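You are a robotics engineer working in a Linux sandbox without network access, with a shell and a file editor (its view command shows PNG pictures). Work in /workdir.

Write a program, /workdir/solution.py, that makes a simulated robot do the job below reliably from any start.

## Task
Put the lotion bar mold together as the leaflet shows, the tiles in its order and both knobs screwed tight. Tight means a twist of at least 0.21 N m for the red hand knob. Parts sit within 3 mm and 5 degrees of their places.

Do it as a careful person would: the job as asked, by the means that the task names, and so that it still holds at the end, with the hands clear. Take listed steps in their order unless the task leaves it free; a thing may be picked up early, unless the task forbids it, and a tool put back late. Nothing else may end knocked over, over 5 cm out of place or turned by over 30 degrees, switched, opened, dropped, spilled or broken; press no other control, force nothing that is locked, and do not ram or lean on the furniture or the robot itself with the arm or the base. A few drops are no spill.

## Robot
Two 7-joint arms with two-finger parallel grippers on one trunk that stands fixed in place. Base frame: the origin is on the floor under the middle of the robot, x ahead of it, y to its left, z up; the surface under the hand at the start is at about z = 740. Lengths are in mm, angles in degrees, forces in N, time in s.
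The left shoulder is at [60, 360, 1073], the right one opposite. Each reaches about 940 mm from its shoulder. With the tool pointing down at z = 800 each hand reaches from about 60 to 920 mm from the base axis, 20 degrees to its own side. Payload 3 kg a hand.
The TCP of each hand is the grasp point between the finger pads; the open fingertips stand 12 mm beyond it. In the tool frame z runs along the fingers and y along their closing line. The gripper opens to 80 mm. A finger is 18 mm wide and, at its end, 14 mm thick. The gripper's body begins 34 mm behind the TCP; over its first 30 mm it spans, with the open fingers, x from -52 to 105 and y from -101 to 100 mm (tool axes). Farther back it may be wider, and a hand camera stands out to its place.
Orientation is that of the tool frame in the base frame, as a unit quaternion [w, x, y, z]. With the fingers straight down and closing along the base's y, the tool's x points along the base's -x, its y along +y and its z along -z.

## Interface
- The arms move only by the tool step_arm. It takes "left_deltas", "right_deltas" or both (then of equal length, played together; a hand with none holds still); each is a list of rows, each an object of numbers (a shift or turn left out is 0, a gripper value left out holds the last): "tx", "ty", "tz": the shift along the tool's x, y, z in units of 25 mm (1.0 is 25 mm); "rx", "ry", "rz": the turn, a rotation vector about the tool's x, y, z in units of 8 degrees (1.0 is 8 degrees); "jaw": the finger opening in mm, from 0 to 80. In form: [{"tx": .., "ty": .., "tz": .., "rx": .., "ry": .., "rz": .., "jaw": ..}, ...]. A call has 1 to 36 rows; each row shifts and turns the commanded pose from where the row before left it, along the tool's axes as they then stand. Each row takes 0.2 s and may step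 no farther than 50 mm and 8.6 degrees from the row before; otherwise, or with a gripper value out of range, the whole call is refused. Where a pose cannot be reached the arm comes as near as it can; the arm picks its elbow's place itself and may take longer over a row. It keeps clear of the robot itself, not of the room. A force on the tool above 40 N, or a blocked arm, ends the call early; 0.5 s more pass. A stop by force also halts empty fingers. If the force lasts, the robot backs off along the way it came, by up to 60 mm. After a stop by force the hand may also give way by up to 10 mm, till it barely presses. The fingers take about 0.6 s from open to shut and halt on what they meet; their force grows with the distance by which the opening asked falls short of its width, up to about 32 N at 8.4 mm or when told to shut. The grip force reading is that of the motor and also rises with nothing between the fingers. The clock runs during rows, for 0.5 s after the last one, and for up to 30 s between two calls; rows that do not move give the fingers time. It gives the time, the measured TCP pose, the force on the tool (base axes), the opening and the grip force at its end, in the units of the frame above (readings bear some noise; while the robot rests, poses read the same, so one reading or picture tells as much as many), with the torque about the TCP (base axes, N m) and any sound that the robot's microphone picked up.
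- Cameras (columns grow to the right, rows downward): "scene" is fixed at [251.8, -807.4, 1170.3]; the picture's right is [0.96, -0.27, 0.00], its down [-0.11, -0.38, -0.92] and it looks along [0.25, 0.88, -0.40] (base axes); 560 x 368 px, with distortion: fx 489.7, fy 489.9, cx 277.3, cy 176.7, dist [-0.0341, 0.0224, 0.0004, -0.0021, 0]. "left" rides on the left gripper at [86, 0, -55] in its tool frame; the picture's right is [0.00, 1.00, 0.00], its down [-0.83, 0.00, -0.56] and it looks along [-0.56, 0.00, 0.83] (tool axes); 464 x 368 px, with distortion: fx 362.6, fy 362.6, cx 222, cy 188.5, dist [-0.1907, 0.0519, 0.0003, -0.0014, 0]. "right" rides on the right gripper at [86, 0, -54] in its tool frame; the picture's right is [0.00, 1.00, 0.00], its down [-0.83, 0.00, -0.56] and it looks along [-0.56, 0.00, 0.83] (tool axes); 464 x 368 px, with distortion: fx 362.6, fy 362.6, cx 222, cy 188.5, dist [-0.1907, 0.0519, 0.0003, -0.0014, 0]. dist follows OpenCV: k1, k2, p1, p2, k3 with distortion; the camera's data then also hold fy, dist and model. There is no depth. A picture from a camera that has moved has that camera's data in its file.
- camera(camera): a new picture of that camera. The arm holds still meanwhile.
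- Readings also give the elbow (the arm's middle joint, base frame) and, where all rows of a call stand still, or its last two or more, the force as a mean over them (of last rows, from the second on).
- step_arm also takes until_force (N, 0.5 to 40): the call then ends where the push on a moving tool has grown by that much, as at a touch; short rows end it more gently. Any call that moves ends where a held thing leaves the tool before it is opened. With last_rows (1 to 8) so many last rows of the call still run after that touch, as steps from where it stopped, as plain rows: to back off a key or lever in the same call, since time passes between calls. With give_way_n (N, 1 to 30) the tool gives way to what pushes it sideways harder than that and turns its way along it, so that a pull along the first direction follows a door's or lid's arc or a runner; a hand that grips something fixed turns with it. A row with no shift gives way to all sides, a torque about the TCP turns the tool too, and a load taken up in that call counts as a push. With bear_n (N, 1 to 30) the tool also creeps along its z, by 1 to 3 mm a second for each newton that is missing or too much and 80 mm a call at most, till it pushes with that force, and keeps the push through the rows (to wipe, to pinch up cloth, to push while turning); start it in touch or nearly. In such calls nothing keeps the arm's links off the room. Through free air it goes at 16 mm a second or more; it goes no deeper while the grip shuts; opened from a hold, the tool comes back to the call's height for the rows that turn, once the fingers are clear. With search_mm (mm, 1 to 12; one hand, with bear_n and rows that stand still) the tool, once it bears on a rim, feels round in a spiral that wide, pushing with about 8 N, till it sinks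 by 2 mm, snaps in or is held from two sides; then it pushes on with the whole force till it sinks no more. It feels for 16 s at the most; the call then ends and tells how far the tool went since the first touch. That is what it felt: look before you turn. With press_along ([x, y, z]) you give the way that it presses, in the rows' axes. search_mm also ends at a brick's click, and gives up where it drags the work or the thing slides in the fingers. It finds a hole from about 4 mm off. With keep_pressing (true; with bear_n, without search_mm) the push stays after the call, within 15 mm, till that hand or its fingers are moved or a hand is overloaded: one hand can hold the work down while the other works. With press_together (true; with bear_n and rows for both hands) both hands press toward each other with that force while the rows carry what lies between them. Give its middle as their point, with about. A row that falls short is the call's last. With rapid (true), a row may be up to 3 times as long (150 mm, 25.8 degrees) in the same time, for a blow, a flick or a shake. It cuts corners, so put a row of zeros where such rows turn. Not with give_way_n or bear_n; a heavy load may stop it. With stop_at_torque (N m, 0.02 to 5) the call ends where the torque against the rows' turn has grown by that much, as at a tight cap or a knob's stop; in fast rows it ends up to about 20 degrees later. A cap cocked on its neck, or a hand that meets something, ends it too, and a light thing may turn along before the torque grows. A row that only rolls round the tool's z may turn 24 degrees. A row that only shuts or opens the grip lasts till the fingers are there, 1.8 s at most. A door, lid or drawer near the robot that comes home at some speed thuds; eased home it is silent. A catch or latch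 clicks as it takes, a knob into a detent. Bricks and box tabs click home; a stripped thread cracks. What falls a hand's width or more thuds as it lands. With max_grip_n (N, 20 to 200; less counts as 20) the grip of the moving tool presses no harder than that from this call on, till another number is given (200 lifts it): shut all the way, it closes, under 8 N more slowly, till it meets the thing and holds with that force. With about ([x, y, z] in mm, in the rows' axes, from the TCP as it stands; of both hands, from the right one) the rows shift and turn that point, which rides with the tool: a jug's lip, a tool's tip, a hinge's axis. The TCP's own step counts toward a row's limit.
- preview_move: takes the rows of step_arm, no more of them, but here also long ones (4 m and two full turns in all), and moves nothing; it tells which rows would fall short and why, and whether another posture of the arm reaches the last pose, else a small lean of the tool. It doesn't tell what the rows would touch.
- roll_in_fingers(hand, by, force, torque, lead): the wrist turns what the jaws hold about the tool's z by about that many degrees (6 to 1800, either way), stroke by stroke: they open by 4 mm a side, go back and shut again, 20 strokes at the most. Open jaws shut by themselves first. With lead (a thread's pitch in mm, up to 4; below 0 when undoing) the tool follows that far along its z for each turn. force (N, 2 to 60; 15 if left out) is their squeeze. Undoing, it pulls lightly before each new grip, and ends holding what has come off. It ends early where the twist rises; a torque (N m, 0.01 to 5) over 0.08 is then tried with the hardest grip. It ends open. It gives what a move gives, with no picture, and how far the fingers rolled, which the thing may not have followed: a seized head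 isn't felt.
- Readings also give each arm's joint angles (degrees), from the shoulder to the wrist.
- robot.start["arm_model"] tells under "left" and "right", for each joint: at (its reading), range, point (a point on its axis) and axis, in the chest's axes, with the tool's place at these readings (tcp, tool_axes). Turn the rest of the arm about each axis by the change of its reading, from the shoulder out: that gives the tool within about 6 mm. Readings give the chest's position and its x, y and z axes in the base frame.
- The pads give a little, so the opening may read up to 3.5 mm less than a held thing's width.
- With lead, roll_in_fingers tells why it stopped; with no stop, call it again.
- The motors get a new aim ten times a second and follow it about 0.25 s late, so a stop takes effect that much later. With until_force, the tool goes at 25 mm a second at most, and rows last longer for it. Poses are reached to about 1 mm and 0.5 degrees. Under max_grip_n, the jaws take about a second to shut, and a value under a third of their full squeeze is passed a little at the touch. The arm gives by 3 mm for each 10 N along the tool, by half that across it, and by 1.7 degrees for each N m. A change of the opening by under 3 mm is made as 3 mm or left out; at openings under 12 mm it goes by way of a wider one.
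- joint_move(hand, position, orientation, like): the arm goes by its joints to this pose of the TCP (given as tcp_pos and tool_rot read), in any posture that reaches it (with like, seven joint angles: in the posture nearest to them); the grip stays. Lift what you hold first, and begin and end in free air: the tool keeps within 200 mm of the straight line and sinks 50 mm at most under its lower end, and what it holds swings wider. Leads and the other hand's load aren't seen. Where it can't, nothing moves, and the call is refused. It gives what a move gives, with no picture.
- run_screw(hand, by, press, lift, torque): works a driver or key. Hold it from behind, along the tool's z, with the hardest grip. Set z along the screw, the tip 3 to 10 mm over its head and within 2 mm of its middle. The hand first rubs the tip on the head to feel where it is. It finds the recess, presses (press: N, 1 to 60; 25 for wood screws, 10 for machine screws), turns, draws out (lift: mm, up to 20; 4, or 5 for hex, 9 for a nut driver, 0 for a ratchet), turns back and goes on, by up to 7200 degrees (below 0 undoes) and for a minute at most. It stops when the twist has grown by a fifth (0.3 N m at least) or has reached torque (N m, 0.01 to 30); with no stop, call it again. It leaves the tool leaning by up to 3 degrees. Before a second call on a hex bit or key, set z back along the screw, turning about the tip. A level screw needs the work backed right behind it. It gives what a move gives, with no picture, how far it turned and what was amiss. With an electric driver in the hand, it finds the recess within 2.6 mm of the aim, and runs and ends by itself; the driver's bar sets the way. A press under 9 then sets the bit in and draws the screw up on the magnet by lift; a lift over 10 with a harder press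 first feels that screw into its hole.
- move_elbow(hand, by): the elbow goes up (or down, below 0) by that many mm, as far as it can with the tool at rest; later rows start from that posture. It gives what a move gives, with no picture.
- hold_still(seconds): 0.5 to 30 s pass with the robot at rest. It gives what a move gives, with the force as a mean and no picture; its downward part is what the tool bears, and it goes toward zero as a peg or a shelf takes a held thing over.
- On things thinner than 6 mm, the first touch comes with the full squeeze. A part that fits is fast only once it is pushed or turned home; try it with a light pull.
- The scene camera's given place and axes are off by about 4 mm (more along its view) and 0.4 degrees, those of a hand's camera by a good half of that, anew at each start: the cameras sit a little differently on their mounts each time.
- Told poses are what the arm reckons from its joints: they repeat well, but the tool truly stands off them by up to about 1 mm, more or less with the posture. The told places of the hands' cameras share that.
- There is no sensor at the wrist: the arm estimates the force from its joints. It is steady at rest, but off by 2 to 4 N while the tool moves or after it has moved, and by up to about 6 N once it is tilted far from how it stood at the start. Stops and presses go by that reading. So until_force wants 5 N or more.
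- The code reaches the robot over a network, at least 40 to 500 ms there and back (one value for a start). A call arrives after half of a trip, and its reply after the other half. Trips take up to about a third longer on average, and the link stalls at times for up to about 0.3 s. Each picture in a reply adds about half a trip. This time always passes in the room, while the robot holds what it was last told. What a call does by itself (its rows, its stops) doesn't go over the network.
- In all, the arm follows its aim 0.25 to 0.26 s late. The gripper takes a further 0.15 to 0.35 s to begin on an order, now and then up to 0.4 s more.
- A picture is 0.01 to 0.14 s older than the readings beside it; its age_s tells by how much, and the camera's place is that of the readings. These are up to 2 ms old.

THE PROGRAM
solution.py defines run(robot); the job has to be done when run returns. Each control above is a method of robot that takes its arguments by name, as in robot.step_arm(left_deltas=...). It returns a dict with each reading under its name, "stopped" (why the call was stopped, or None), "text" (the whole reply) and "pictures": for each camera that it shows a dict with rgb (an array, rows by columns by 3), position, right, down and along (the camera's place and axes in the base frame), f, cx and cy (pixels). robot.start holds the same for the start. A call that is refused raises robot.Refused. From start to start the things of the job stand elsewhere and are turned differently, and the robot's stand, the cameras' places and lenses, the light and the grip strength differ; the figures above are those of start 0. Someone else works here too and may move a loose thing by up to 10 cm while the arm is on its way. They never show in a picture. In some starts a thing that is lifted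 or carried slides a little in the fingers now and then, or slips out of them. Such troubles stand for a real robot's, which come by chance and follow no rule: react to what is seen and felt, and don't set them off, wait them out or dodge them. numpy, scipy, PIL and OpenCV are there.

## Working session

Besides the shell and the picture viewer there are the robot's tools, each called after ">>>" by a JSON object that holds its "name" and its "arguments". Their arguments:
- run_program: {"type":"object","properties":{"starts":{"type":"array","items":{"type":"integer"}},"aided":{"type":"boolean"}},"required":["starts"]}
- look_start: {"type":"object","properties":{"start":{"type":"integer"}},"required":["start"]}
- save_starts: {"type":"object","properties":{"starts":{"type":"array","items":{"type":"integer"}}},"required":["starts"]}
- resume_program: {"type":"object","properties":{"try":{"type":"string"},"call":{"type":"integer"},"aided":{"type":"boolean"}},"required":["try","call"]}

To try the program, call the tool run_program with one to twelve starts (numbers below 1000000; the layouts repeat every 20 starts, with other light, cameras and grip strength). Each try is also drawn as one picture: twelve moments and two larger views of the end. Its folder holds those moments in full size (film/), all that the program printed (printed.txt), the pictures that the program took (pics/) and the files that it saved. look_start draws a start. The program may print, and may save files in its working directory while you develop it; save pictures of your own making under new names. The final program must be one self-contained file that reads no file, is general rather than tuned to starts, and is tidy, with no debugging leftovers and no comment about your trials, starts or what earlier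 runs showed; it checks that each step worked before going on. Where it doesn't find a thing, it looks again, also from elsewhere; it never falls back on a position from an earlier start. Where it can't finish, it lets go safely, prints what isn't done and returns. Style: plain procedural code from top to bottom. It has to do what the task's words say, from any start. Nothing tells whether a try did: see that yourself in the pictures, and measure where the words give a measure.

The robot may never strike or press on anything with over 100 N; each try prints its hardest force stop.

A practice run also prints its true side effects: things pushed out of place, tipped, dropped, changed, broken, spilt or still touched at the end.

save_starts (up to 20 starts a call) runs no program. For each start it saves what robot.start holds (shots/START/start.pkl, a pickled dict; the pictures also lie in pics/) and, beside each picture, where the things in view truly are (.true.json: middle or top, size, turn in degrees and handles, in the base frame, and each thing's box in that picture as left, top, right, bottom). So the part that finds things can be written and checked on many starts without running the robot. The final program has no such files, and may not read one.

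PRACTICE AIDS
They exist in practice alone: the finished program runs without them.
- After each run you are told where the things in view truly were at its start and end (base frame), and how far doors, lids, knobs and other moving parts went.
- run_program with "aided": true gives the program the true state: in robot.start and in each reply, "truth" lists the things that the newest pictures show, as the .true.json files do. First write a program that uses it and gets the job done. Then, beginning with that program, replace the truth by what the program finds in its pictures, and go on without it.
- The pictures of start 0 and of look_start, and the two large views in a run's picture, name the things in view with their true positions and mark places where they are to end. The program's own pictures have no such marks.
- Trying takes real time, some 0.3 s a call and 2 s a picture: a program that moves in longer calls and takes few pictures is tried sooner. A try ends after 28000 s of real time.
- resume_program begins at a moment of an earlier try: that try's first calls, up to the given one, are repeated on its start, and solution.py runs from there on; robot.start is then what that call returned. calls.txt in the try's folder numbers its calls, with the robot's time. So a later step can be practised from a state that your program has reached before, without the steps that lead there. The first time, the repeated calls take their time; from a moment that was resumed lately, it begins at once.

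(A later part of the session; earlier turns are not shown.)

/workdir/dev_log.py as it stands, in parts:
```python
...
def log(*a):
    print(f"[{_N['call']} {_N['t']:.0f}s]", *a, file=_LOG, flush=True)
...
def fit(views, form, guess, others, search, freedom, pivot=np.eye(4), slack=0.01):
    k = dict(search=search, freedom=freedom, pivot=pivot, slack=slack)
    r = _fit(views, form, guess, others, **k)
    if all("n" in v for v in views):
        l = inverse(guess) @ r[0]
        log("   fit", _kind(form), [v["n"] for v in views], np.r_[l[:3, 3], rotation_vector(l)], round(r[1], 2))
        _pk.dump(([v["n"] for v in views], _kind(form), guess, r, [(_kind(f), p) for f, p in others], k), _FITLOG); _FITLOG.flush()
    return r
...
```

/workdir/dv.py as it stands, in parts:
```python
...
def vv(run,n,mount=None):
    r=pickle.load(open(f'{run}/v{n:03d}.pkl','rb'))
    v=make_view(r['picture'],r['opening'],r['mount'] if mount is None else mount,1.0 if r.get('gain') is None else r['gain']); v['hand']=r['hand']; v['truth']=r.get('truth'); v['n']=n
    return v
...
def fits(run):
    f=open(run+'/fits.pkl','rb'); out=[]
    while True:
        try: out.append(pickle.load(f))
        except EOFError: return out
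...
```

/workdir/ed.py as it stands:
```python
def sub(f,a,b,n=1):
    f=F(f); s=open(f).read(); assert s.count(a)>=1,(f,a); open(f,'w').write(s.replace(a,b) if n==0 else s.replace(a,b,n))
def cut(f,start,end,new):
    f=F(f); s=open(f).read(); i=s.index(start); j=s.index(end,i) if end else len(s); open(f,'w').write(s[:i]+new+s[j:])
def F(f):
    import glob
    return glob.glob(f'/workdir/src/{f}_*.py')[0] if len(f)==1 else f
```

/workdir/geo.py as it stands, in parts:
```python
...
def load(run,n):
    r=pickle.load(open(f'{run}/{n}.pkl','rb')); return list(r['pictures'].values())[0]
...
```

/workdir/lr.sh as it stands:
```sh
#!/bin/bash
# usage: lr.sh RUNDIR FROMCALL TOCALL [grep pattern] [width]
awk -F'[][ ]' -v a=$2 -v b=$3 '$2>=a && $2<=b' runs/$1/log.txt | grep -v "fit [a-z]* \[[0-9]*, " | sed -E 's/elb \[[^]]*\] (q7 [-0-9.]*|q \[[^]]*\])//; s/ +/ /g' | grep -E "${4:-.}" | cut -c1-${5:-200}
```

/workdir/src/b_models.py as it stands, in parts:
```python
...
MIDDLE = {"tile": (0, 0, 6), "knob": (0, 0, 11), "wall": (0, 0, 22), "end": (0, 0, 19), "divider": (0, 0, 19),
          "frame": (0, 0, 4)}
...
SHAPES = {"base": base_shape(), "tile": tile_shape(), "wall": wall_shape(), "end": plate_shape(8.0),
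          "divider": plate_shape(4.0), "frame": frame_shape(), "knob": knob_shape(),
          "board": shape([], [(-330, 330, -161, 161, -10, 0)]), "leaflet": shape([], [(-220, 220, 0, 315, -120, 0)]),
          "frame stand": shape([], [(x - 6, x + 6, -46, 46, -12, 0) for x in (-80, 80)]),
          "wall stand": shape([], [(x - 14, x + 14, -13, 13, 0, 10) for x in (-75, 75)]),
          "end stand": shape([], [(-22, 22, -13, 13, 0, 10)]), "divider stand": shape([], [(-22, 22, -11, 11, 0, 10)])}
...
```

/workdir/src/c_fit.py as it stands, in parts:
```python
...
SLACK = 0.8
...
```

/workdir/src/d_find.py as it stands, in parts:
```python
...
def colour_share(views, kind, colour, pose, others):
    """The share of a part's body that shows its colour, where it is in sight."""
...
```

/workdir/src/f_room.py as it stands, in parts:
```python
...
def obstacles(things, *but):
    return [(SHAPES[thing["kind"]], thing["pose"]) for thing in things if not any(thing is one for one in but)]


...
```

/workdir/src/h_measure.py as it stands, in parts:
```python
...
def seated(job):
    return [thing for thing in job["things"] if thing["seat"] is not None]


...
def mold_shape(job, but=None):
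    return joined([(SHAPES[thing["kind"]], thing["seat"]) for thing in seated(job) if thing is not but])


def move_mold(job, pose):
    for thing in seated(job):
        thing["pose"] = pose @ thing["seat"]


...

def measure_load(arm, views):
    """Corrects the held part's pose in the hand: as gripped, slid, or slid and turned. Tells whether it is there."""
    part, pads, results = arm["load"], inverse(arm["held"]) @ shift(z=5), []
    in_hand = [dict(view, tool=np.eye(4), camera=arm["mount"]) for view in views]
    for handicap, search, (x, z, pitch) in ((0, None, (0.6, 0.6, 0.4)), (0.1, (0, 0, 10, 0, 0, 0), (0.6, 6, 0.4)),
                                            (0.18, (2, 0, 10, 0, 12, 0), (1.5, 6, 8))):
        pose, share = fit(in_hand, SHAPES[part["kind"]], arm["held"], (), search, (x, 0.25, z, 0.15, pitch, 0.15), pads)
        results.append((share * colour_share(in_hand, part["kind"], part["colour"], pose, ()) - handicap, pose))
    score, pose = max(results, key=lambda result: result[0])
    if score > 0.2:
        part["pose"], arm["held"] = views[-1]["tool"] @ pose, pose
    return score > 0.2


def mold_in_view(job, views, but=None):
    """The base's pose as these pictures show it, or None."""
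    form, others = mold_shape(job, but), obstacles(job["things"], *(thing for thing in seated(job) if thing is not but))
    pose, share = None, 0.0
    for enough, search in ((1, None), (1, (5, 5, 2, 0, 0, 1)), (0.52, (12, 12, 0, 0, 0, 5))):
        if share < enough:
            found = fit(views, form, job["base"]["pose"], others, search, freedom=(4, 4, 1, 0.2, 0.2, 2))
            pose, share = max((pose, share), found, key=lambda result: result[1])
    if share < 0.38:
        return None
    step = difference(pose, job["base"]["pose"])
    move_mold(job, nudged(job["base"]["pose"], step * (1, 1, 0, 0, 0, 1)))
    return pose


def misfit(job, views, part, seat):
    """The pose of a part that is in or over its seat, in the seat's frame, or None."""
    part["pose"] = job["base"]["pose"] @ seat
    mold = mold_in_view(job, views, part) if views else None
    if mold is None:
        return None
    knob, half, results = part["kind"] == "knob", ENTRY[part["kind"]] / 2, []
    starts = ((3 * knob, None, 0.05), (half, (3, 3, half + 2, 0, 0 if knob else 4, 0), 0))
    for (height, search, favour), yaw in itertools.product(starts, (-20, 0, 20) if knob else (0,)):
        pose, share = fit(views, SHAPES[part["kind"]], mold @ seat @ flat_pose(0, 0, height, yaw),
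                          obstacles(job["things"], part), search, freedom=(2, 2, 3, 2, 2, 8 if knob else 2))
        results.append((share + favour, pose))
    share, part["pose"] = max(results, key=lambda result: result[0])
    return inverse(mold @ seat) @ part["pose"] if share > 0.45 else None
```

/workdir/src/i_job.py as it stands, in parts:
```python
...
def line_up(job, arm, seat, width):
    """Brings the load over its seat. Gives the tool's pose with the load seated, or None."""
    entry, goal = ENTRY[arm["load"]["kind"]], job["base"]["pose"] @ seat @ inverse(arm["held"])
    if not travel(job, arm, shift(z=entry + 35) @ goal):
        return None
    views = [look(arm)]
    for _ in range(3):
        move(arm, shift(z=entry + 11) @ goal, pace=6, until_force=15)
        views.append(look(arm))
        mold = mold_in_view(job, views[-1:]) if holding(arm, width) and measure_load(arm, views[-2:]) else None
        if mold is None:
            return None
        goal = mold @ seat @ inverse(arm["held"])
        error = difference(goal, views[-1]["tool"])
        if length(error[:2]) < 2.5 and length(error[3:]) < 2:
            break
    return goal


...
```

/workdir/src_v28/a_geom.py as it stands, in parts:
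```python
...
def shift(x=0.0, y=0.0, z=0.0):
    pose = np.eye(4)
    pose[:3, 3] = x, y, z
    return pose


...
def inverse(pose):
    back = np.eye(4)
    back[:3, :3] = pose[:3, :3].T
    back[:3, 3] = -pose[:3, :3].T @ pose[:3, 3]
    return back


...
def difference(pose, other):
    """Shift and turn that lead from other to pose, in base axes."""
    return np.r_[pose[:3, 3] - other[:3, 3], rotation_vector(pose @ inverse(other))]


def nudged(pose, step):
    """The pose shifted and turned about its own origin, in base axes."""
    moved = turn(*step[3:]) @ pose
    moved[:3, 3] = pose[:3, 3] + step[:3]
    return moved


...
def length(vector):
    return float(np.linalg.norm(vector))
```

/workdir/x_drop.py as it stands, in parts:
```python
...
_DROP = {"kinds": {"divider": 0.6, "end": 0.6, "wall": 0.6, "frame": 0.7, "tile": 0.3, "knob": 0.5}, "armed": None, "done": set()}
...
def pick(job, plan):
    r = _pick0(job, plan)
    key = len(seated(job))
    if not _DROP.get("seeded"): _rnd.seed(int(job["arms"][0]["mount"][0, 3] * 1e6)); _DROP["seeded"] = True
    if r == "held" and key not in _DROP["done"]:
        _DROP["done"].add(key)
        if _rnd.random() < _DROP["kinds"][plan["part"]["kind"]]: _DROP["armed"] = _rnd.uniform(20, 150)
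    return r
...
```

View /workdir/tmp/a.png

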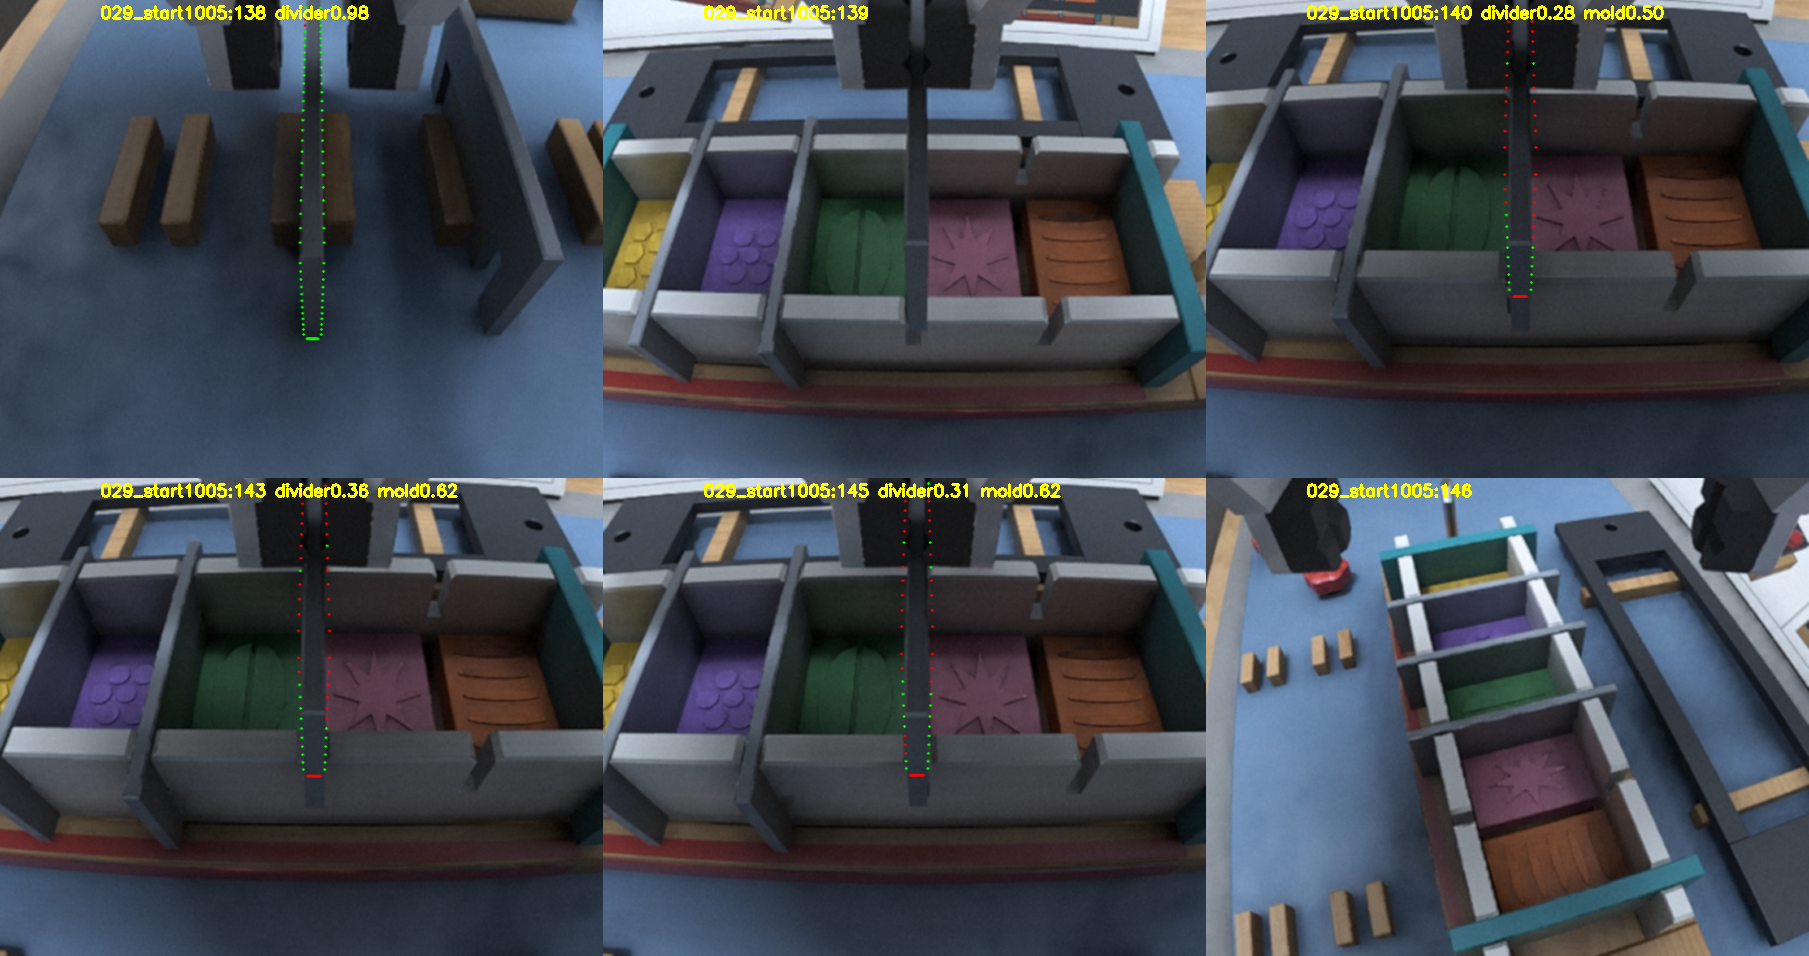

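```bash
cd /workdir && ./lr.sh 029_start1005 700 912 "FOUND|INSPECT|CHOOSE" 200; ./lr.sh 029_start1007 327 460 "FOUND|INSPECT|CHOOSE|PICK|move r .*until|jaw': 0" 180;  ./lr.sh 029_start1003 321 330 "FOUND|INSPECT|CHOOSE|PICK" 180; python ov.py 3 1.3 029_start1004:76 029_start1004:77 029_start1004:79 029_start1005:201 029_start1005:202 029_start1007:107 029_start1007:120 029_start1007:134 029_start1003:95
```

```text
[745 1378s] FOUND dark frame [614 67 761]; red knob [370 268 748]; red knob [415 210 749]
[745 1378s] CHOOSE -> None (0.3s)
[785 1444s] FOUND dark frame [614 67 762]; red knob [370 268 747]; red knob [415 211 748]
[785 1444s] CHOOSE -> None (0.3s)
[825 1507s] FOUND dark frame [614 67 761]; red knob [370 268 748]; red knob [415 210 749]
[825 1507s] CHOOSE -> None (0.3s)
[865 1575s] FOUND dark frame [614 67 762]; red knob [370 268 747]; red knob [415 211 748]
[865 1575s] CHOOSE -> None (0.3s)
[905 1641s] FOUND dark frame [614 67 762]; red knob [369 268 747]; red knob [415 211 747]
[905 1641s] CHOOSE -> PLAN dark frame <[613.9 67.3 762. ] h91.9 l0.2> left cost 9.7 grip <[ 36. -33. 16.7] h-0.0 l180.0> w12 tilt None seat <[ 0. 0. 58.] h180.0 l0.0> (0.3s)
[327 537s] FOUND dark frame [775 139 761]; pale wall [568 140 751]; pale wall [552 139 777]; teal end [ 555 -104 751]; teal end [ 770 -104 751]; pale divider [ 727 -104 751]; pale 
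[331 560s] INSPECT pale wall <[553.2 138.6 774. ] h-89.6 l101.1> -> True (0.5s)
[331 560s] CHOOSE -> PLAN pale wall <[567.9 139.9 750.8] h89.9 l0.0> left cost 1.9 grip <[ 0. -0. 40.8] h-0.0 l180.0> w8 tilt None seat <[ 0. 32. 14.] h180.0 l0.0> (0.5s)
[338 570s] move l [568.9 139.6 791.4] miss [ 0.04 -0.13 0.2 0.16 -0. -0.04] F [-1.6 0.4 0.2] w 7.5 {'jaw': 0, 'rest': 2} 
[339 572s] PICK -> held (0.2s)
[352 590s] CHOOSE -> PLAN pale wall <[553.2 138.6 774. ] h-89.6 l101.1> right cost 1.1 grip <[40. 7.7 22. ] h0.0 l90.0> w44.0 tilt 0.0 seat None (0.0s)
[361 606s] move r [530. 99.1 777.4] miss [-0.61 -0.57 0.32 0.08 -0.13 0.16] F [-0.1 0.6 1.5] w 55.1 {'pace': 5, 'until_force': 10} 
[362 608s] move r [529.7 98.8 777.5] miss [-2.7 4.52 12.16 0.54 -0.38 -0.03] F [-12.1 0.1 22.2] w 11.6 {'jaw': 0, 'rest': 2} NOT
[364 612s] PICK -> lost (0.3s)
[407 670s] FOUND dark frame [775 141 763]; pale wall [554 142 755]; teal end [ 556 -104 750]; teal end [ 770 -104 750]; pale divider [ 685 -104 750]; pale divider [ 599 -104 750]; 
[411 692s] INSPECT pale wall <[554.5 142.5 753.3] h-90.0 l54.4> -> True (0.5s)
[411 692s] CHOOSE -> None (0.0s)
[451 740s] FOUND dark frame [775 140 762]; pale wall [525 142 741]; teal end [ 555 -104 751]; teal end [ 771 -104 751]; pale divider [ 599 -104 751]; pale divider [ 685 -104 751]; 
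[451 740s] CHOOSE -> PLAN pale wall <[525. 141.8 740.5] h89.9 l0.2> left cost -0.1 grip <[ 0. -0. 34.8] h-0.0 l180.0> w8 tilt None seat <[ 0. -32. 14.] h180.0 l0.0> (0.1s)
[453 758s] PICK -> lost (0.1s)
[321 480s] FOUND dark frame [724 39 763]; pale wall [442 40 748]; teal end [ 505 -205 751]; teal end [ 719 -204 751]; pale divider [ 634 -205 751]; pale divider [ 548 -205 751]; pa
[325 502s] INSPECT pale wall <[441.6 39.6 745.4] h-93.0 l90.4> -> True (0.5s)
[325 502s] CHOOSE -> None (0.0s)
```

View /workdir/tmp/a.png

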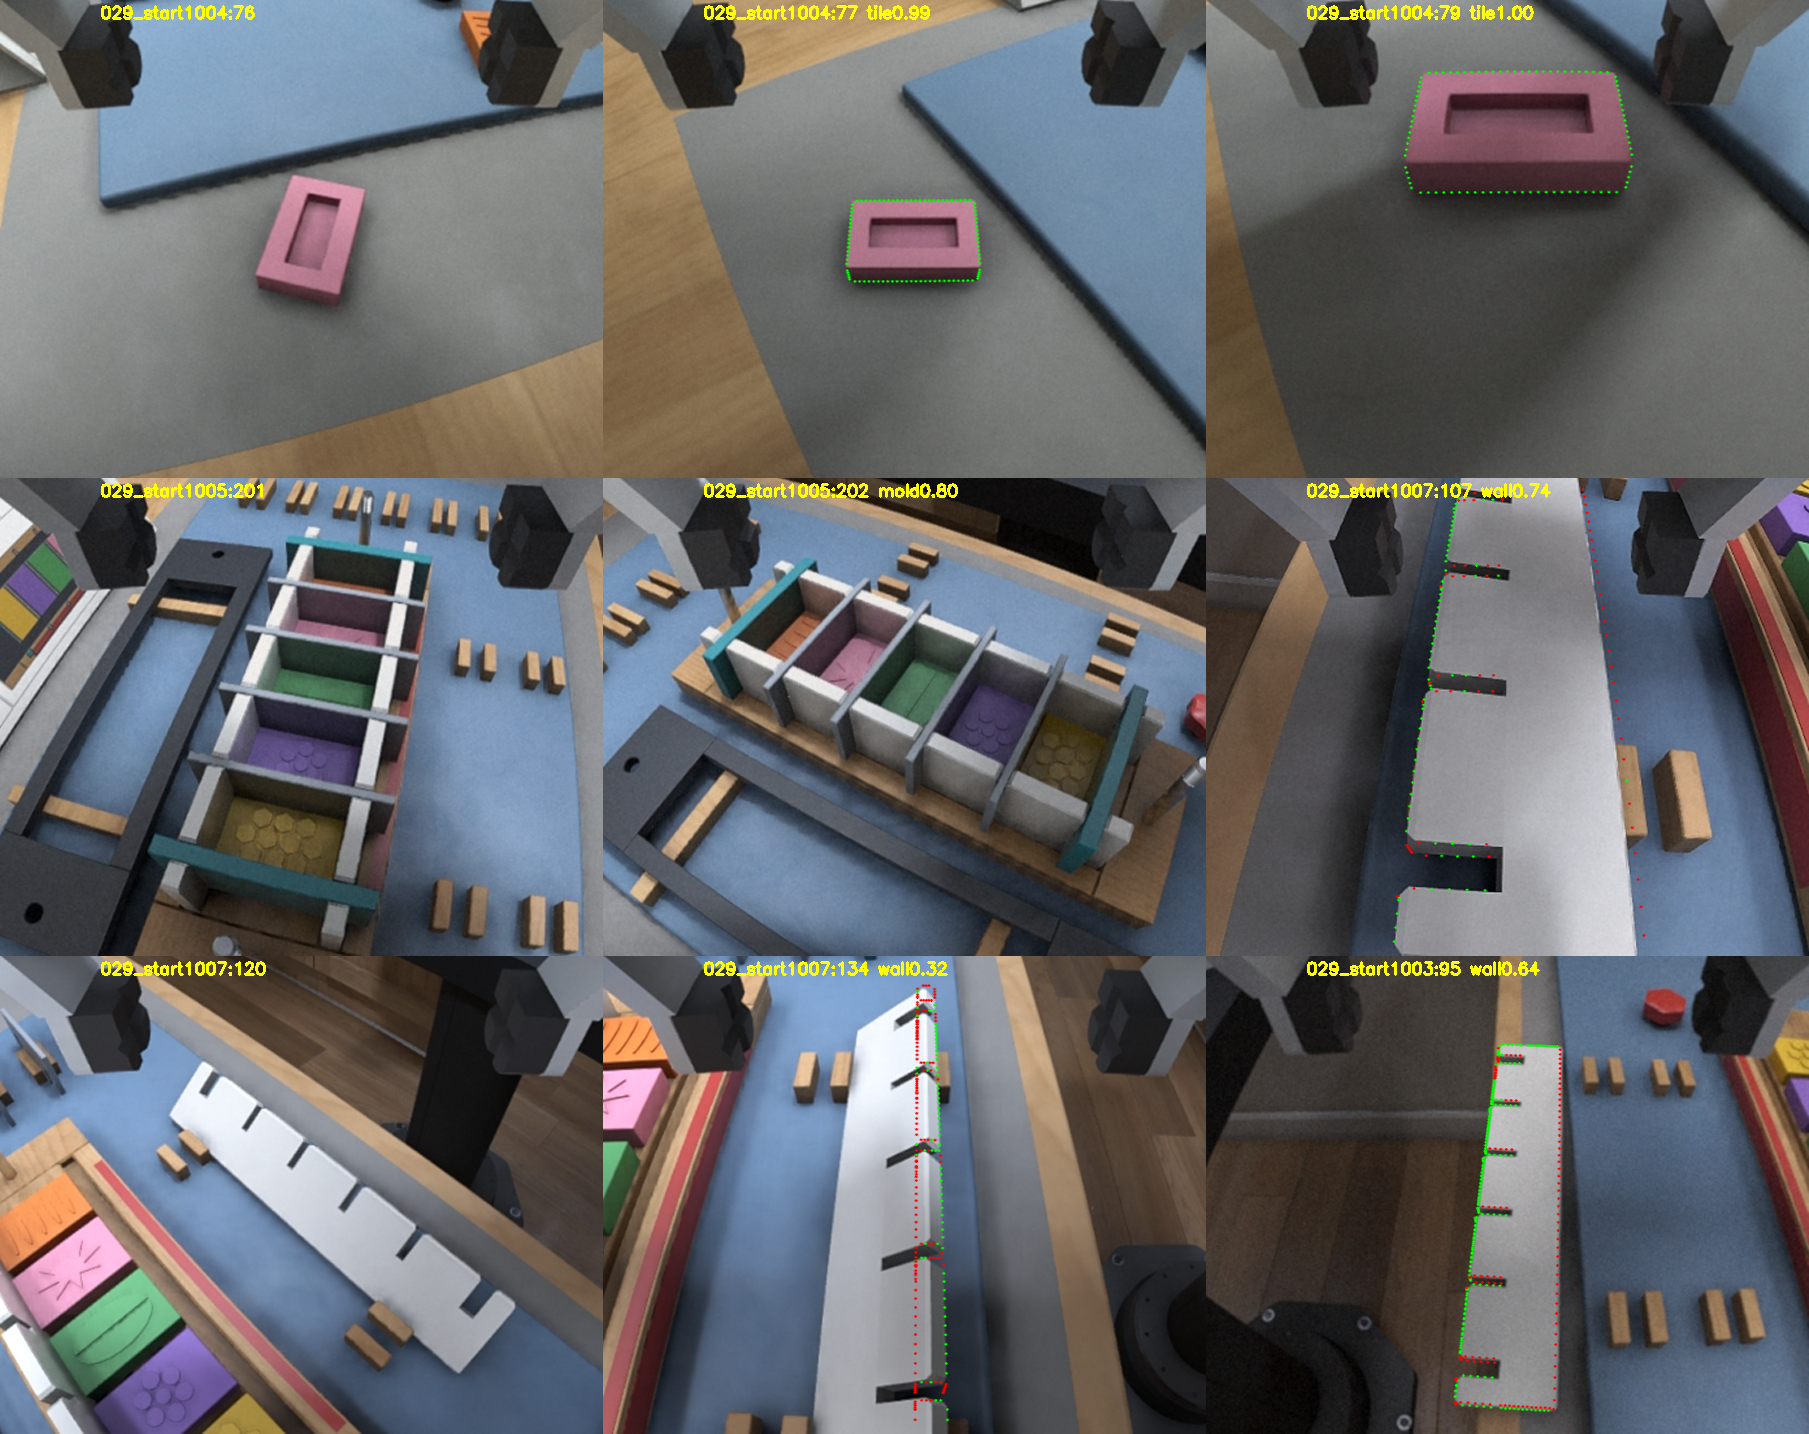

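```bash
cd /workdir && python - <<'E'
from ed import *
sub('x_drop.py','''    if r == "held" and key not in _DROP["done"]:''','''    if r == "held" and key not in _DROP["done"] and "truth" in plan["arm"]["robot"].start:''')
E
cat > t_lineup.py <<'E'
from dv import *
import re
def cases(run):
    F=fits(run); states=sorted(glob.glob(run+'/state*.pkl')); out=[]
    st=None; call_of={}
    for l in open(run+'/log.txt'):
        m=re.match(r'\[(\d+) \d+s\]\s+look (\d+)',l)
        if m: call_of[int(m[2])]=int(m[1])
    seen=set()
    for i,(ns,k,g,(p,s),o,kw) in enumerate(F):
        if k=='mold' and len(ns)==1 and kw['search'] is None and ns[0] not in seen and F[i-1][2][2,3]<300:
            seen.add(ns[0]); c=call_of[ns[0]]
            f=[x for x in states if int(x[-8:-4])<c][-1]; job=pickle.load(open(f,'rb'))[1]
            nxt=[x for x in F[i:] if x[1]=='mold' and len(x[0])==2][:3]
            ref=max([x for x in nxt if x[0]==nxt[0][0]],key=lambda x:x[3][1])[3][0] if nxt else None
            out.append((ns[0],job,g,[(SHAPES[a],b) for a,b in o],ref,F[i-1][1]))
    return out
if __name__=='__main__':
  for run in sys.argv[1:]:
    for n,job,g,others,ref,kind in cases(run):
        form=mold_shape(job); v=vv(run,n); v0=vv(run,n-1)
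        res=[fit([v],form,g,others,s,(4,4,1,0.2,0.2,2)) for s in (None,(1,1,3,0,0,0.4),(5,5,2,0,0,1))]
        res.append(fit([v0,v],form,g,others,(5,5,2,0,0,1),(4,4,1,0.2,0.2,2),slack=SLACK))
        d=[difference(p,ref)[[0,1,2,5]] for p,s in res]
        best=int(np.argmax([s for p,s in res[:3]]))
        print(run[5:],n,kind,' | '.join(f'{s:.2f} {x.round(1)}' for (p,s),x in zip(res,d)),'ODD' if max(length(x[:2]-d[best][:2]) for x in d)>1 else '',flush=True)
E
(python t_lineup.py runs/024_start{68,69,70,71,72,73} runs/029_start100{0,1,2,3} > tmp/l1.txt &  python t_lineup.py runs/024_start{74,75,76,77,78,79} runs/029_start100{5,6,7} > tmp/l2.txt; wait); cat tmp/l1.txt tmp/l2.txt | wc -l; grep -h ODD tmp/l1.txt tmp/l2.txt | sed -E 's/ +/ /g'
```

```text
265
024_start70 17 tile 0.29 [ 1.8 -0.1 1.1 0.2] | 0.75 [ 0.3 -0.3 0.4 0.1] | 0.32 [ 0.4 -0. 1.1 -0.1] | 0.68 [-0.1 -0.2 0.2 -0.1] ODD
024_start72 17 tile 0.44 [ 0.7 0.9 -0.4 -0.1] | 0.78 [-0.5 -0.2 0.9 -0.3] | 0.78 [-0.5 -0.2 0.9 -0.3] | 0.71 [-0.4 -0.2 1.1 -0.2] ODD
024_start72 25 tile 0.28 [-0.1 0.6 0.7 -0.1] | 0.73 [-0.4 -0.8 1.5 -0.1] | 0.73 [-0.4 -0.8 1.5 -0.1] | 0.66 [-0.4 -0.8 1.5 0. ] ODD
024_start72 73 end 0.34 [ 0.6 -1.3 -2. 0.2] | 0.58 [ 0.9 0.2 -0.3 -0. ] | 0.40 [ 1.8 -0.3 -1.4 -0.3] | 0.53 [ 1.3 0.1 -0.1 -0.3] ODD
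024_start72 103 frame 0.43 [ 0.2 0.1 -0.2 -0. ] | 0.54 [ 1. 0.4 -0.2 -0.2] | 0.55 [ 1.3 0.5 -0.3 -0. ] | 0.60 [ 0.3 -0.3 0.6 -0. ] ODD
024_start72 113 knob 0.45 [-2.1 -0. -0.1 0.5] | 0.59 [-1.8 -0.6 0.3 0.4] | 0.53 [-0.6 -0.6 0.3 -0.1] | 0.53 [-0.9 -0.4 0.7 0.1] ODD
024_start72 119 knob 0.45 [ 0.3 0.9 0.6 -0.1] | 0.60 [ 0.2 -0.2 0.7 0. ] | 0.58 [ 0. -0.1 0.9 0. ] | 0.49 [0. 0.1 1.1 0. ] ODD
024_start73 17 tile 0.33 [ 1.3 -0.4 1.2 0.1] | 0.96 [ 0. -0.4 0.9 0.1] | 0.96 [ 0. -0.4 0.9 0.1] | 0.75 [-0.2 -0.4 0.7 0. ] ODD
029_start1000 112 tile 0.63 [-0.2 0.2 -0.1 -0. ] | 0.63 [-0.2 0.2 -0.1 -0. ] | 0.64 [-0.1 -5.1 -0. -0.2] | 0.61 [-0.2 -5.1 -0.1 -0.1] ODD
029_start1000 113 tile 0.45 [-0.2 -5.2 0.1 -0.1] | 0.60 [-0.1 -4.3 0.1 -0.1] | 0.78 [-0.2 0.2 0.1 -0.1] | 0.57 [-0.1 -5.2 0.1 -0.1] ODD
029_start1000 114 tile 0.81 [-0.1 0.2 0.1 -0.1] | 0.80 [-0.1 0.2 0.1 -0.1] | 0.58 [-0.1 -5.2 0.2 -0.1] | 0.80 [-0.1 0.2 0.2 -0.1] ODD
029_start1002 54 tile 0.32 [-0.1 0.3 1. 0.2] | 0.65 [ 0.2 0.5 0.1 -0.1] | 0.53 [ 0.2 -4.8 0.3 0.1] | 0.67 [ 0.2 -0.1 0. -0.1] ODD
029_start1002 55 tile 0.36 [ 0.3 -4.9 1.9 0.4] | 0.58 [-0. -3.5 0.4 0.1] | 0.71 [-0. 0.5 0.2 -0. ] | 0.68 [ 0. 0.4 0.1 -0.1] ODD
029_start1002 56 tile 0.31 [-0.2 0.2 1. 0.2] | 0.67 [0.1 0.5 0.3 0. ] | 0.56 [ 0.1 -4.4 0.3 0. ] | 0.70 [ 0.1 0.4 0.1 -0. ] ODD
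024_start74 17 tile 0.32 [-0. -1.4 -0.4 -0.2] | 0.76 [-0.2 -0.1 0.2 -0. ] | 0.75 [-0.3 -0. 0.1 -0.1] | 0.56 [-0.2 0.9 0.2 -0.1] ODD
024_start74 73 end 0.52 [-0.2 0.5 0. 0. ] | 0.56 [ 0.5 0.1 -0.6 0. ] | 0.52 [ 0.6 0.4 0.1 -0.2] | 0.61 [-0.4 -0.6 1.1 0.1] ODD
024_start76 103 frame 0.46 [-1.2 -0.2 -0.4 0.3] | 0.78 [-0.1 0.2 -0.2 -0.4] | 0.79 [-0. 0.3 -0.2 -0.5] | 0.75 [-0.1 0.6 0.3 -0.2] ODD
024_start77 17 tile 0.79 [ 0.3 -0.2 0.4 0.1] | 0.83 [ 0.3 -0.2 0.4 0.1] | 0.80 [ 0.3 -0.2 0.4 0.1] | 0.65 [0.2 2. 0.4 0. ] ODD
024_start78 50 tile 0.80 [ 0.1 -0.2 0.2 -0. ] | 0.79 [ 0.1 -0.2 0.2 -0. ] | 0.54 [-0. -5.3 0.2 -0. ] | 0.56 [ 0. -5.3 0.2 -0.1] ODD
024_start79 76 end 0.34 [-1.2 0.3 -0.8 -0.2] | 0.72 [ 0.3 -0.4 -0.5 0.1] | 0.71 [ 0.3 -0.4 -0.5 0.1] | 0.75 [ 0.2 -0.1 -0. 0.1] ODD
024_start79 112 frame 0.53 [ 0.8 -0.4 -0.1 -0.1] | 0.61 [ 0.8 0.1 -0.2 -0.2] | 0.67 [ 0.2 0.6 0.2 -0.1] | 0.64 [ 0.7 0.2 -0.2 -0.3] ODD
029_start1005 22 tile 0.64 [ 1. 5.2 2.3 -0.1] | 0.30 [0.4 5.2 2.2 0.3] | 0.41 [0.7 1.9 2.4 0.1] | 0.69 [ 0.3 -0.3 0.8 0. ] ODD
029_start1005 30 tile 0.33 [-0.6 -1. 2.4 -0. ] | 0.53 [ 0.8 -0.9 2.3 -0.1] | 0.37 [ 0.8 -0.9 2.4 -0.1] | 0.74 [ 0. -0.9 0. -0. ] ODD
029_start1005 51 tile 0.32 [1. 0.3 2.3 0.4] | 0.82 [ 0.4 -0.6 0.1 0.2] | 0.67 [ 0.4 -0.4 0.4 0.3] | 0.76 [ 0.3 -0.7 -0.2 0. ] ODD
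029_start1005 68 tile 0.29 [-0.3 -0.3 1.6 0.8] | 0.81 [0. 0.1 0.6 0.1] | 0.68 [ 0.3 -5.2 0.9 0.3] | 0.83 [-0.1 -0.1 0.2 0. ] ODD
029_start1005 69 tile 0.37 [ 0.4 -5.2 2.3 0.7] | 0.62 [ 0.1 -3.9 0.6 0.2] | 0.77 [-0.1 -0.1 0.4 0.1] | 0.85 [-0.2 -0.2 0.1 0.1] ODD
029_start1005 128 divider 0.32 [0.4 0.9 1.9 0.1] | 0.57 [-0.3 -0.2 0.6 -0.1] | 0.56 [-0.4 -0.5 0.7 -0. ] | 0.65 [-0.3 -0.8 0.3 -0.1] ODD
029_start1005 134 divider 0.30 [0.6 0.3 2.1 0.1] | 0.59 [-0.1 -0.9 0.9 0. ] | 0.58 [-0.1 -0.7 1. -0. ] | 0.61 [ 0. -0.6 0.6 -0. ] ODD
029_start1005 142 divider 0.19 [4.5 5.9 0.9 0.8] | 0.49 [ 3.1 4.4 -1.1 0.3] | 0.65 [ 1.9 4.2 -0.4 0.4] | 0.68 [ 1.9 4.3 -0.5 0.4] ODD
```

```bash
cd /workdir && python - <<'E'
from ed import *
cut('h','def mold_in_view','def misfit','''def mold_in_view(job, views, but=None, slack=0.01):
    """The base's pose as these pictures show it, or None. Its edges repeat, so a near fit goes before a far one."""
    form, others = mold_shape(job, but), obstacles(job["things"], *(thing for thing in seated(job) if thing is not but))
    pose, score = None, 0.0
    for enough, handicap, search in ((1, 0, None), (1, 0, (1, 1, 3, 0, 0, 0.4)), (0.75, 0.06, (5, 5, 2, 0, 0, 1)),
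                                     (0.48, 0.06, (12, 12, 0, 0, 0, 5))):
        if score < enough:
            found, share = fit(views, form, job["base"]["pose"], others, search, (4, 4, 1, 0.2, 0.2, 2), slack=slack)
            pose, score = max((pose, score), (found, share - handicap), key=lambda result: result[1])
    if score < 0.36:
        return None
    step = difference(pose, job["base"]["pose"])
    move_mold(job, nudged(job["base"]["pose"], step * (1, 1, 0.3, 0, 0, 1)))
    return pose


''')
sub('i','mold_in_view(job, views[-1:]) if','mold_in_view(job, views[-2:], slack=SLACK) if')
E
cat > t_lineup2.py <<'E'
from t_lineup import *
import copy
for run in sys.argv[1:]:
    for n,job,g,others,ref,kind in cases(run):
        out=[]
        for views,slack in (([vv(run,n)],0.01),([vv(run,n-1),vv(run,n)],SLACK)):
            j=dict(job,things=[dict(t) for t in job['things'] if t['seat'] is not None]+[{'kind':next(a for a,b in SHAPES.items() if b is f),'pose':p,'seat':None} for f,p in others])
            j['base']=next(t for t in j['things'] if t['kind']=='base'); move_mold(j,g)
            p=mold_in_view(j,views,slack=slack)
            out.append(np.full(4,99.) if p is None else difference(p,ref)[[0,1,2,5]])
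        print(run[5:],n,kind,*[' '.join(f'{y:.1f}' for y in x) for x in out],flush=True)
E
(python t_lineup2.py runs/024_start{68,69,70,71,72,73} runs/029_start100{0,1,2,3} > tmp/l1.txt &  python t_lineup2.py runs/024_start{74,75,76,77,78,79} runs/029_start100{5,6,7} > tmp/l2.txt; wait); cat tmp/l1.txt tmp/l2.txt | python -c "
import sys,numpy as np
R=[l.split() for l in sys.stdin]; A=np.array([[float(x) for x in r[3:]] for r in R])
a=np.hypot(A[:,0],A[:,1]); b=np.hypot(A[:,4],A[:,5])
print(np.percentile(a,[50,75,90]),np.percentile(b,[50,75,90]))
for r,x,y,v in zip(R,a,b,A):
    if np.hypot(*(v[:2]-v[4:6]))>0.9: print(*r)
"
```

```text
[0.41231056 0.64031242 0.91538807] [0.42426407 0.60827625 0.85789967]
024_start72 103 frame 1.0 0.4 -0.2 -0.2 0.4 -0.4 0.7 -0.0
024_start72 113 knob -1.8 -0.6 0.3 0.4 -0.6 -0.3 0.8 -0.0
029_start1000 113 tile -0.2 0.2 0.1 -0.1 -0.1 -5.2 0.1 -0.1
029_start1005 21 tile 0.9 4.6 1.9 -0.0 -0.2 -0.4 0.1 -0.0
029_start1005 22 tile 1.0 5.2 2.3 -0.1 -0.3 4.3 0.0 -0.0
```

```bash
cd /workdir && python - <<'E'
from ed import *
cut('h','def measure_load','def mold_in_view','''def measure_load(arm, views):
    """Corrects the held part's pose in the hand: as gripped, slid, or slid and turned. Tells whether it is there."""
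    part, pads, results = arm["load"], inverse(arm["held"]) @ shift(z=5), []
    in_hand = [dict(view, tool=np.eye(4), camera=arm["mount"]) for view in views]
    down = -views[-1]["tool"][2, :3] * (1, 0, 1)
    for handicap, slid, search, (x, z, pitch) in ((0, 0, None, (0.6, 0.6, 0.4)), (0.1, 0, (0, 0, 8, 0, 0, 0), (0.6, 6, 0.4)),
                                                  (0.15, 14, (0, 0, 7, 0, 0, 0), (1, 6, 1)),
                                                  (0.18, 4, (2, 0, 12, 0, 12, 0), (1.5, 6, 8))):
        pose, share = fit(in_hand, SHAPES[part["kind"]], shift(*slid * down) @ arm["held"], (), search,
                          (x, 0.25, z, 0.15, pitch, 0.15), pads)
        results.append((share * colour_share(in_hand, part["kind"], part["colour"], pose, ()) - handicap, pose))
    score, pose = max(results, key=lambda result: result[0])
    if score > 0.2:
        part["pose"], arm["held"] = views[-1]["tool"] @ pose, pose
    return score > 0.2


''')
E
cat > t_load.py <<'E'
from dv import *
import re
for run in sys.argv[1:]:
    F=fits(run); col={}; cur=None
    for l in open(run+'/log.txt'):
        m=re.search(r'MOUNT (\w+) (\w+)',l)
        if m: cur=m[2]
        m=re.search(r'\]\s+look (\d+)',l)
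        if m: col[int(m[1])]=cur
    for i,(ns,k,g,(p,s),o,kw) in enumerate(F):
        if g[2,3]<300 and kw['search'] is None and k in MIDDLE:
            views=[vv(run,n) for n in ns]; mount=inverse(views[0]['tool'])@views[0]['camera']
            colour='red' if k=='knob' else col[ns[0]]
            arm={'load':{'kind':k,'colour':colour},'held':g,'mount':mount}
            ok=measure_load(arm,views); d=difference(arm['held'],g)
            old=[(x[3][1]-h,difference(x[3][0],g)) for x,h in zip(F[i:i+3],(0,.1,.18))]; do=max(old,key=lambda x:x[0])[1]
            if not ok or length(d)>2 or length(do)>2: print(run[5:],ns,k,ok,'new',d[[0,2,4]].round(1),'old',do[[0,2,4]].round(1),[round(x[3][1],2) for x in F[i:i+3]],flush=True)
E
(python t_load.py runs/024_start{68,69,70,71,72,73} runs/029_start100{0,1,2,3} > tmp/l1.txt &  python t_load.py runs/024_start{74,75,76,77,78,79} runs/029_start100{5,6,7} > tmp/l2.txt; wait); cat tmp/l1.txt tmp/l2.txt | sed -E 's/ +/ /g'
```

```text
024_start68 [28, 29] tile True new [ 0.7 -1.1 6.4] old [ 0.9 -1.3 5.6] [0.29, 0.51, 0.67]
024_start68 [89, 90] divider True new [-0.1 -2.1 -0. ] old [-0.1 -2.1 -0. ] [0.69, 0.9, 0.92]
024_start69 [81, 82] divider True new [-0.2 -4.3 -0. ] old [-0.2 -4.3 -0. ] [0.73, 0.94, 0.99]
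024_start69 [87, 88] divider True new [-0.1 -4. -0. ] old [-0.1 -4. -0. ] [0.71, 0.93, 0.93]
024_start70 [69, 70] wall True new [1.6 0.8 2.4] old [1.6 0.8 2.4] [0.61, 0.65, 0.82]
024_start71 [48, 49] tile True new [ 0. 1.7 -3.1] old [-0. 1.7 -3.1] [0.28, 0.52, 0.99]
024_start72 [66, 67] end True new [-1.8 -1.6 -1. ] old [-1.8 -1.9 -1.4] [0.64, 0.58, 0.97]
024_start72 [72, 73] end True new [-1.2 -2. -0.5] old [-0.1 -1.3 -0. ] [0.81, 0.92, 1.0]
024_start72 [78, 79] divider True new [-0.1 -4. -0. ] old [-0.1 -4. -0. ] [0.71, 0.91, 0.96]
024_start72 [84, 85] divider True new [-0.1 -3.8 -0. ] old [-0.1 -3.8 -0. ] [0.69, 0.8, 0.8]
024_start72 [90, 91] divider True new [-0. -2.4 -0. ] old [-0. -2.4 -0. ] [0.71, 0.94, 0.94]
024_start72 [96, 97] divider True new [-0.1 -3.4 -0. ] old [-0.1 -3.4 -0. ] [0.84, 0.97, 0.96]
029_start1000 [60, 61] tile True new [-0.7 1.1 -5. ] old [-0.5 0.9 -5. ] [0.47, 0.45, 0.93]
029_start1002 [53, 54] tile True new [-0.3 0.4 -2.5] old [-0.3 0.4 -2.5] [0.63, 0.58, 1.0]
029_start1003 [37, 38] tile True new [-0.3 2.2 -3.3] old [-0.3 2.2 -3.3] [0.21, 0.59, 0.98]
024_start75 [24, 25] tile True new [-0. 0.1 2.6] old [0. 0.1 2.6] [0.5, 0.57, 0.99]
024_start75 [33, 34] tile True new [-0.4 1.5 -2.6] old [-0.4 1.5 -2.6] [0.5, 0.67, 0.97]
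024_start76 [90, 91] divider True new [-0. -2.2 0. ] old [-0. -2.2 0. ] [0.71, 0.85, 0.84]
024_start78 [48, 49] tile True new [-0.2 1.6 -2.9] old [-0.2 1.6 -2.9] [0.48, 0.41, 1.0]
024_start79 [57, 58] tile True new [ 1.3 7.4 -0.1] old [ 1. 7.6 -0.2] [0.12, 0.77, 0.96]
024_start79 [75, 76] end True new [-0.6 -3.2 -0.1] old [-0.6 -3.2 -0.1] [0.55, 0.99, 0.99]
024_start79 [87, 88] divider True new [-0.1 -4.1 -0. ] old [-0.1 -4.1 -0. ] [0.59, 0.8, 0.85]
024_start79 [93, 94] divider True new [-0.1 -3.1 -0. ] old [-0.1 -3.1 -0. ] [0.75, 0.92, 0.93]
024_start79 [99, 100] divider True new [-0.1 -3. -0. ] old [-0.1 -2.9 -0. ] [0.71, 0.93, 0.92]
024_start79 [105, 106] divider True new [-0. -2.1 0. ] old [-0. -2.1 0. ] [0.61, 0.88, 0.87]
029_start1005 [29, 30] tile True new [0.1 0.2 2.9] old [0.3 0.1 3. ] [0.7, 0.7, 1.0]
029_start1005 [58, 59] tile True new [-0.4 1.9 -2. ] old [-0.4 1.9 -2. ] [0.32, 0.65, 0.99]
029_start1005 [67, 68] tile True new [-0.5 1.7 -3.2] old [-0.5 1.7 -3.2] [0.45, 0.57, 1.0]
029_start1005 [101, 102] end True new [-0.8 -1.7 -0.9] old [-0.8 -2.1 -1.3] [0.64, 0.86, 0.96]
029_start1005 [107, 108] end True new [-0.2 -2.3 -0. ] old [-0.2 -2.3 -0. ] [0.55, 0.94, 0.96]
029_start1005 [139, 140] divider True new [ 0.1 16.4 0. ] old [-0. -0. 0.] [0.27, 0.28, 0.27]
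029_start1005 [141, 142] divider True new [ 0.1 16.1 0. ] old [-0. -0. 0.] [0.31, 0.29, 0.31]
029_start1005 [142, 143] divider True new [ 0.2 16. 0. ] old [-0. -0. 0.] [0.32, 0.27, 0.36]
029_start1005 [144, 145] divider True new [ 0.1 15. 0. ] old [-0. -0. 0.] [0.31, 0.3, 0.3]
029_start1007 [71, 72] tile True new [0.2 1.1 3. ] old [0.1 1.2 3. ] [0.48, 0.51, 0.99]
029_start1007 [80, 81] tile True new [ 0. 1.6 -2.2] old [-0. 1.6 -2.2] [0.5, 0.61, 1.0]
```

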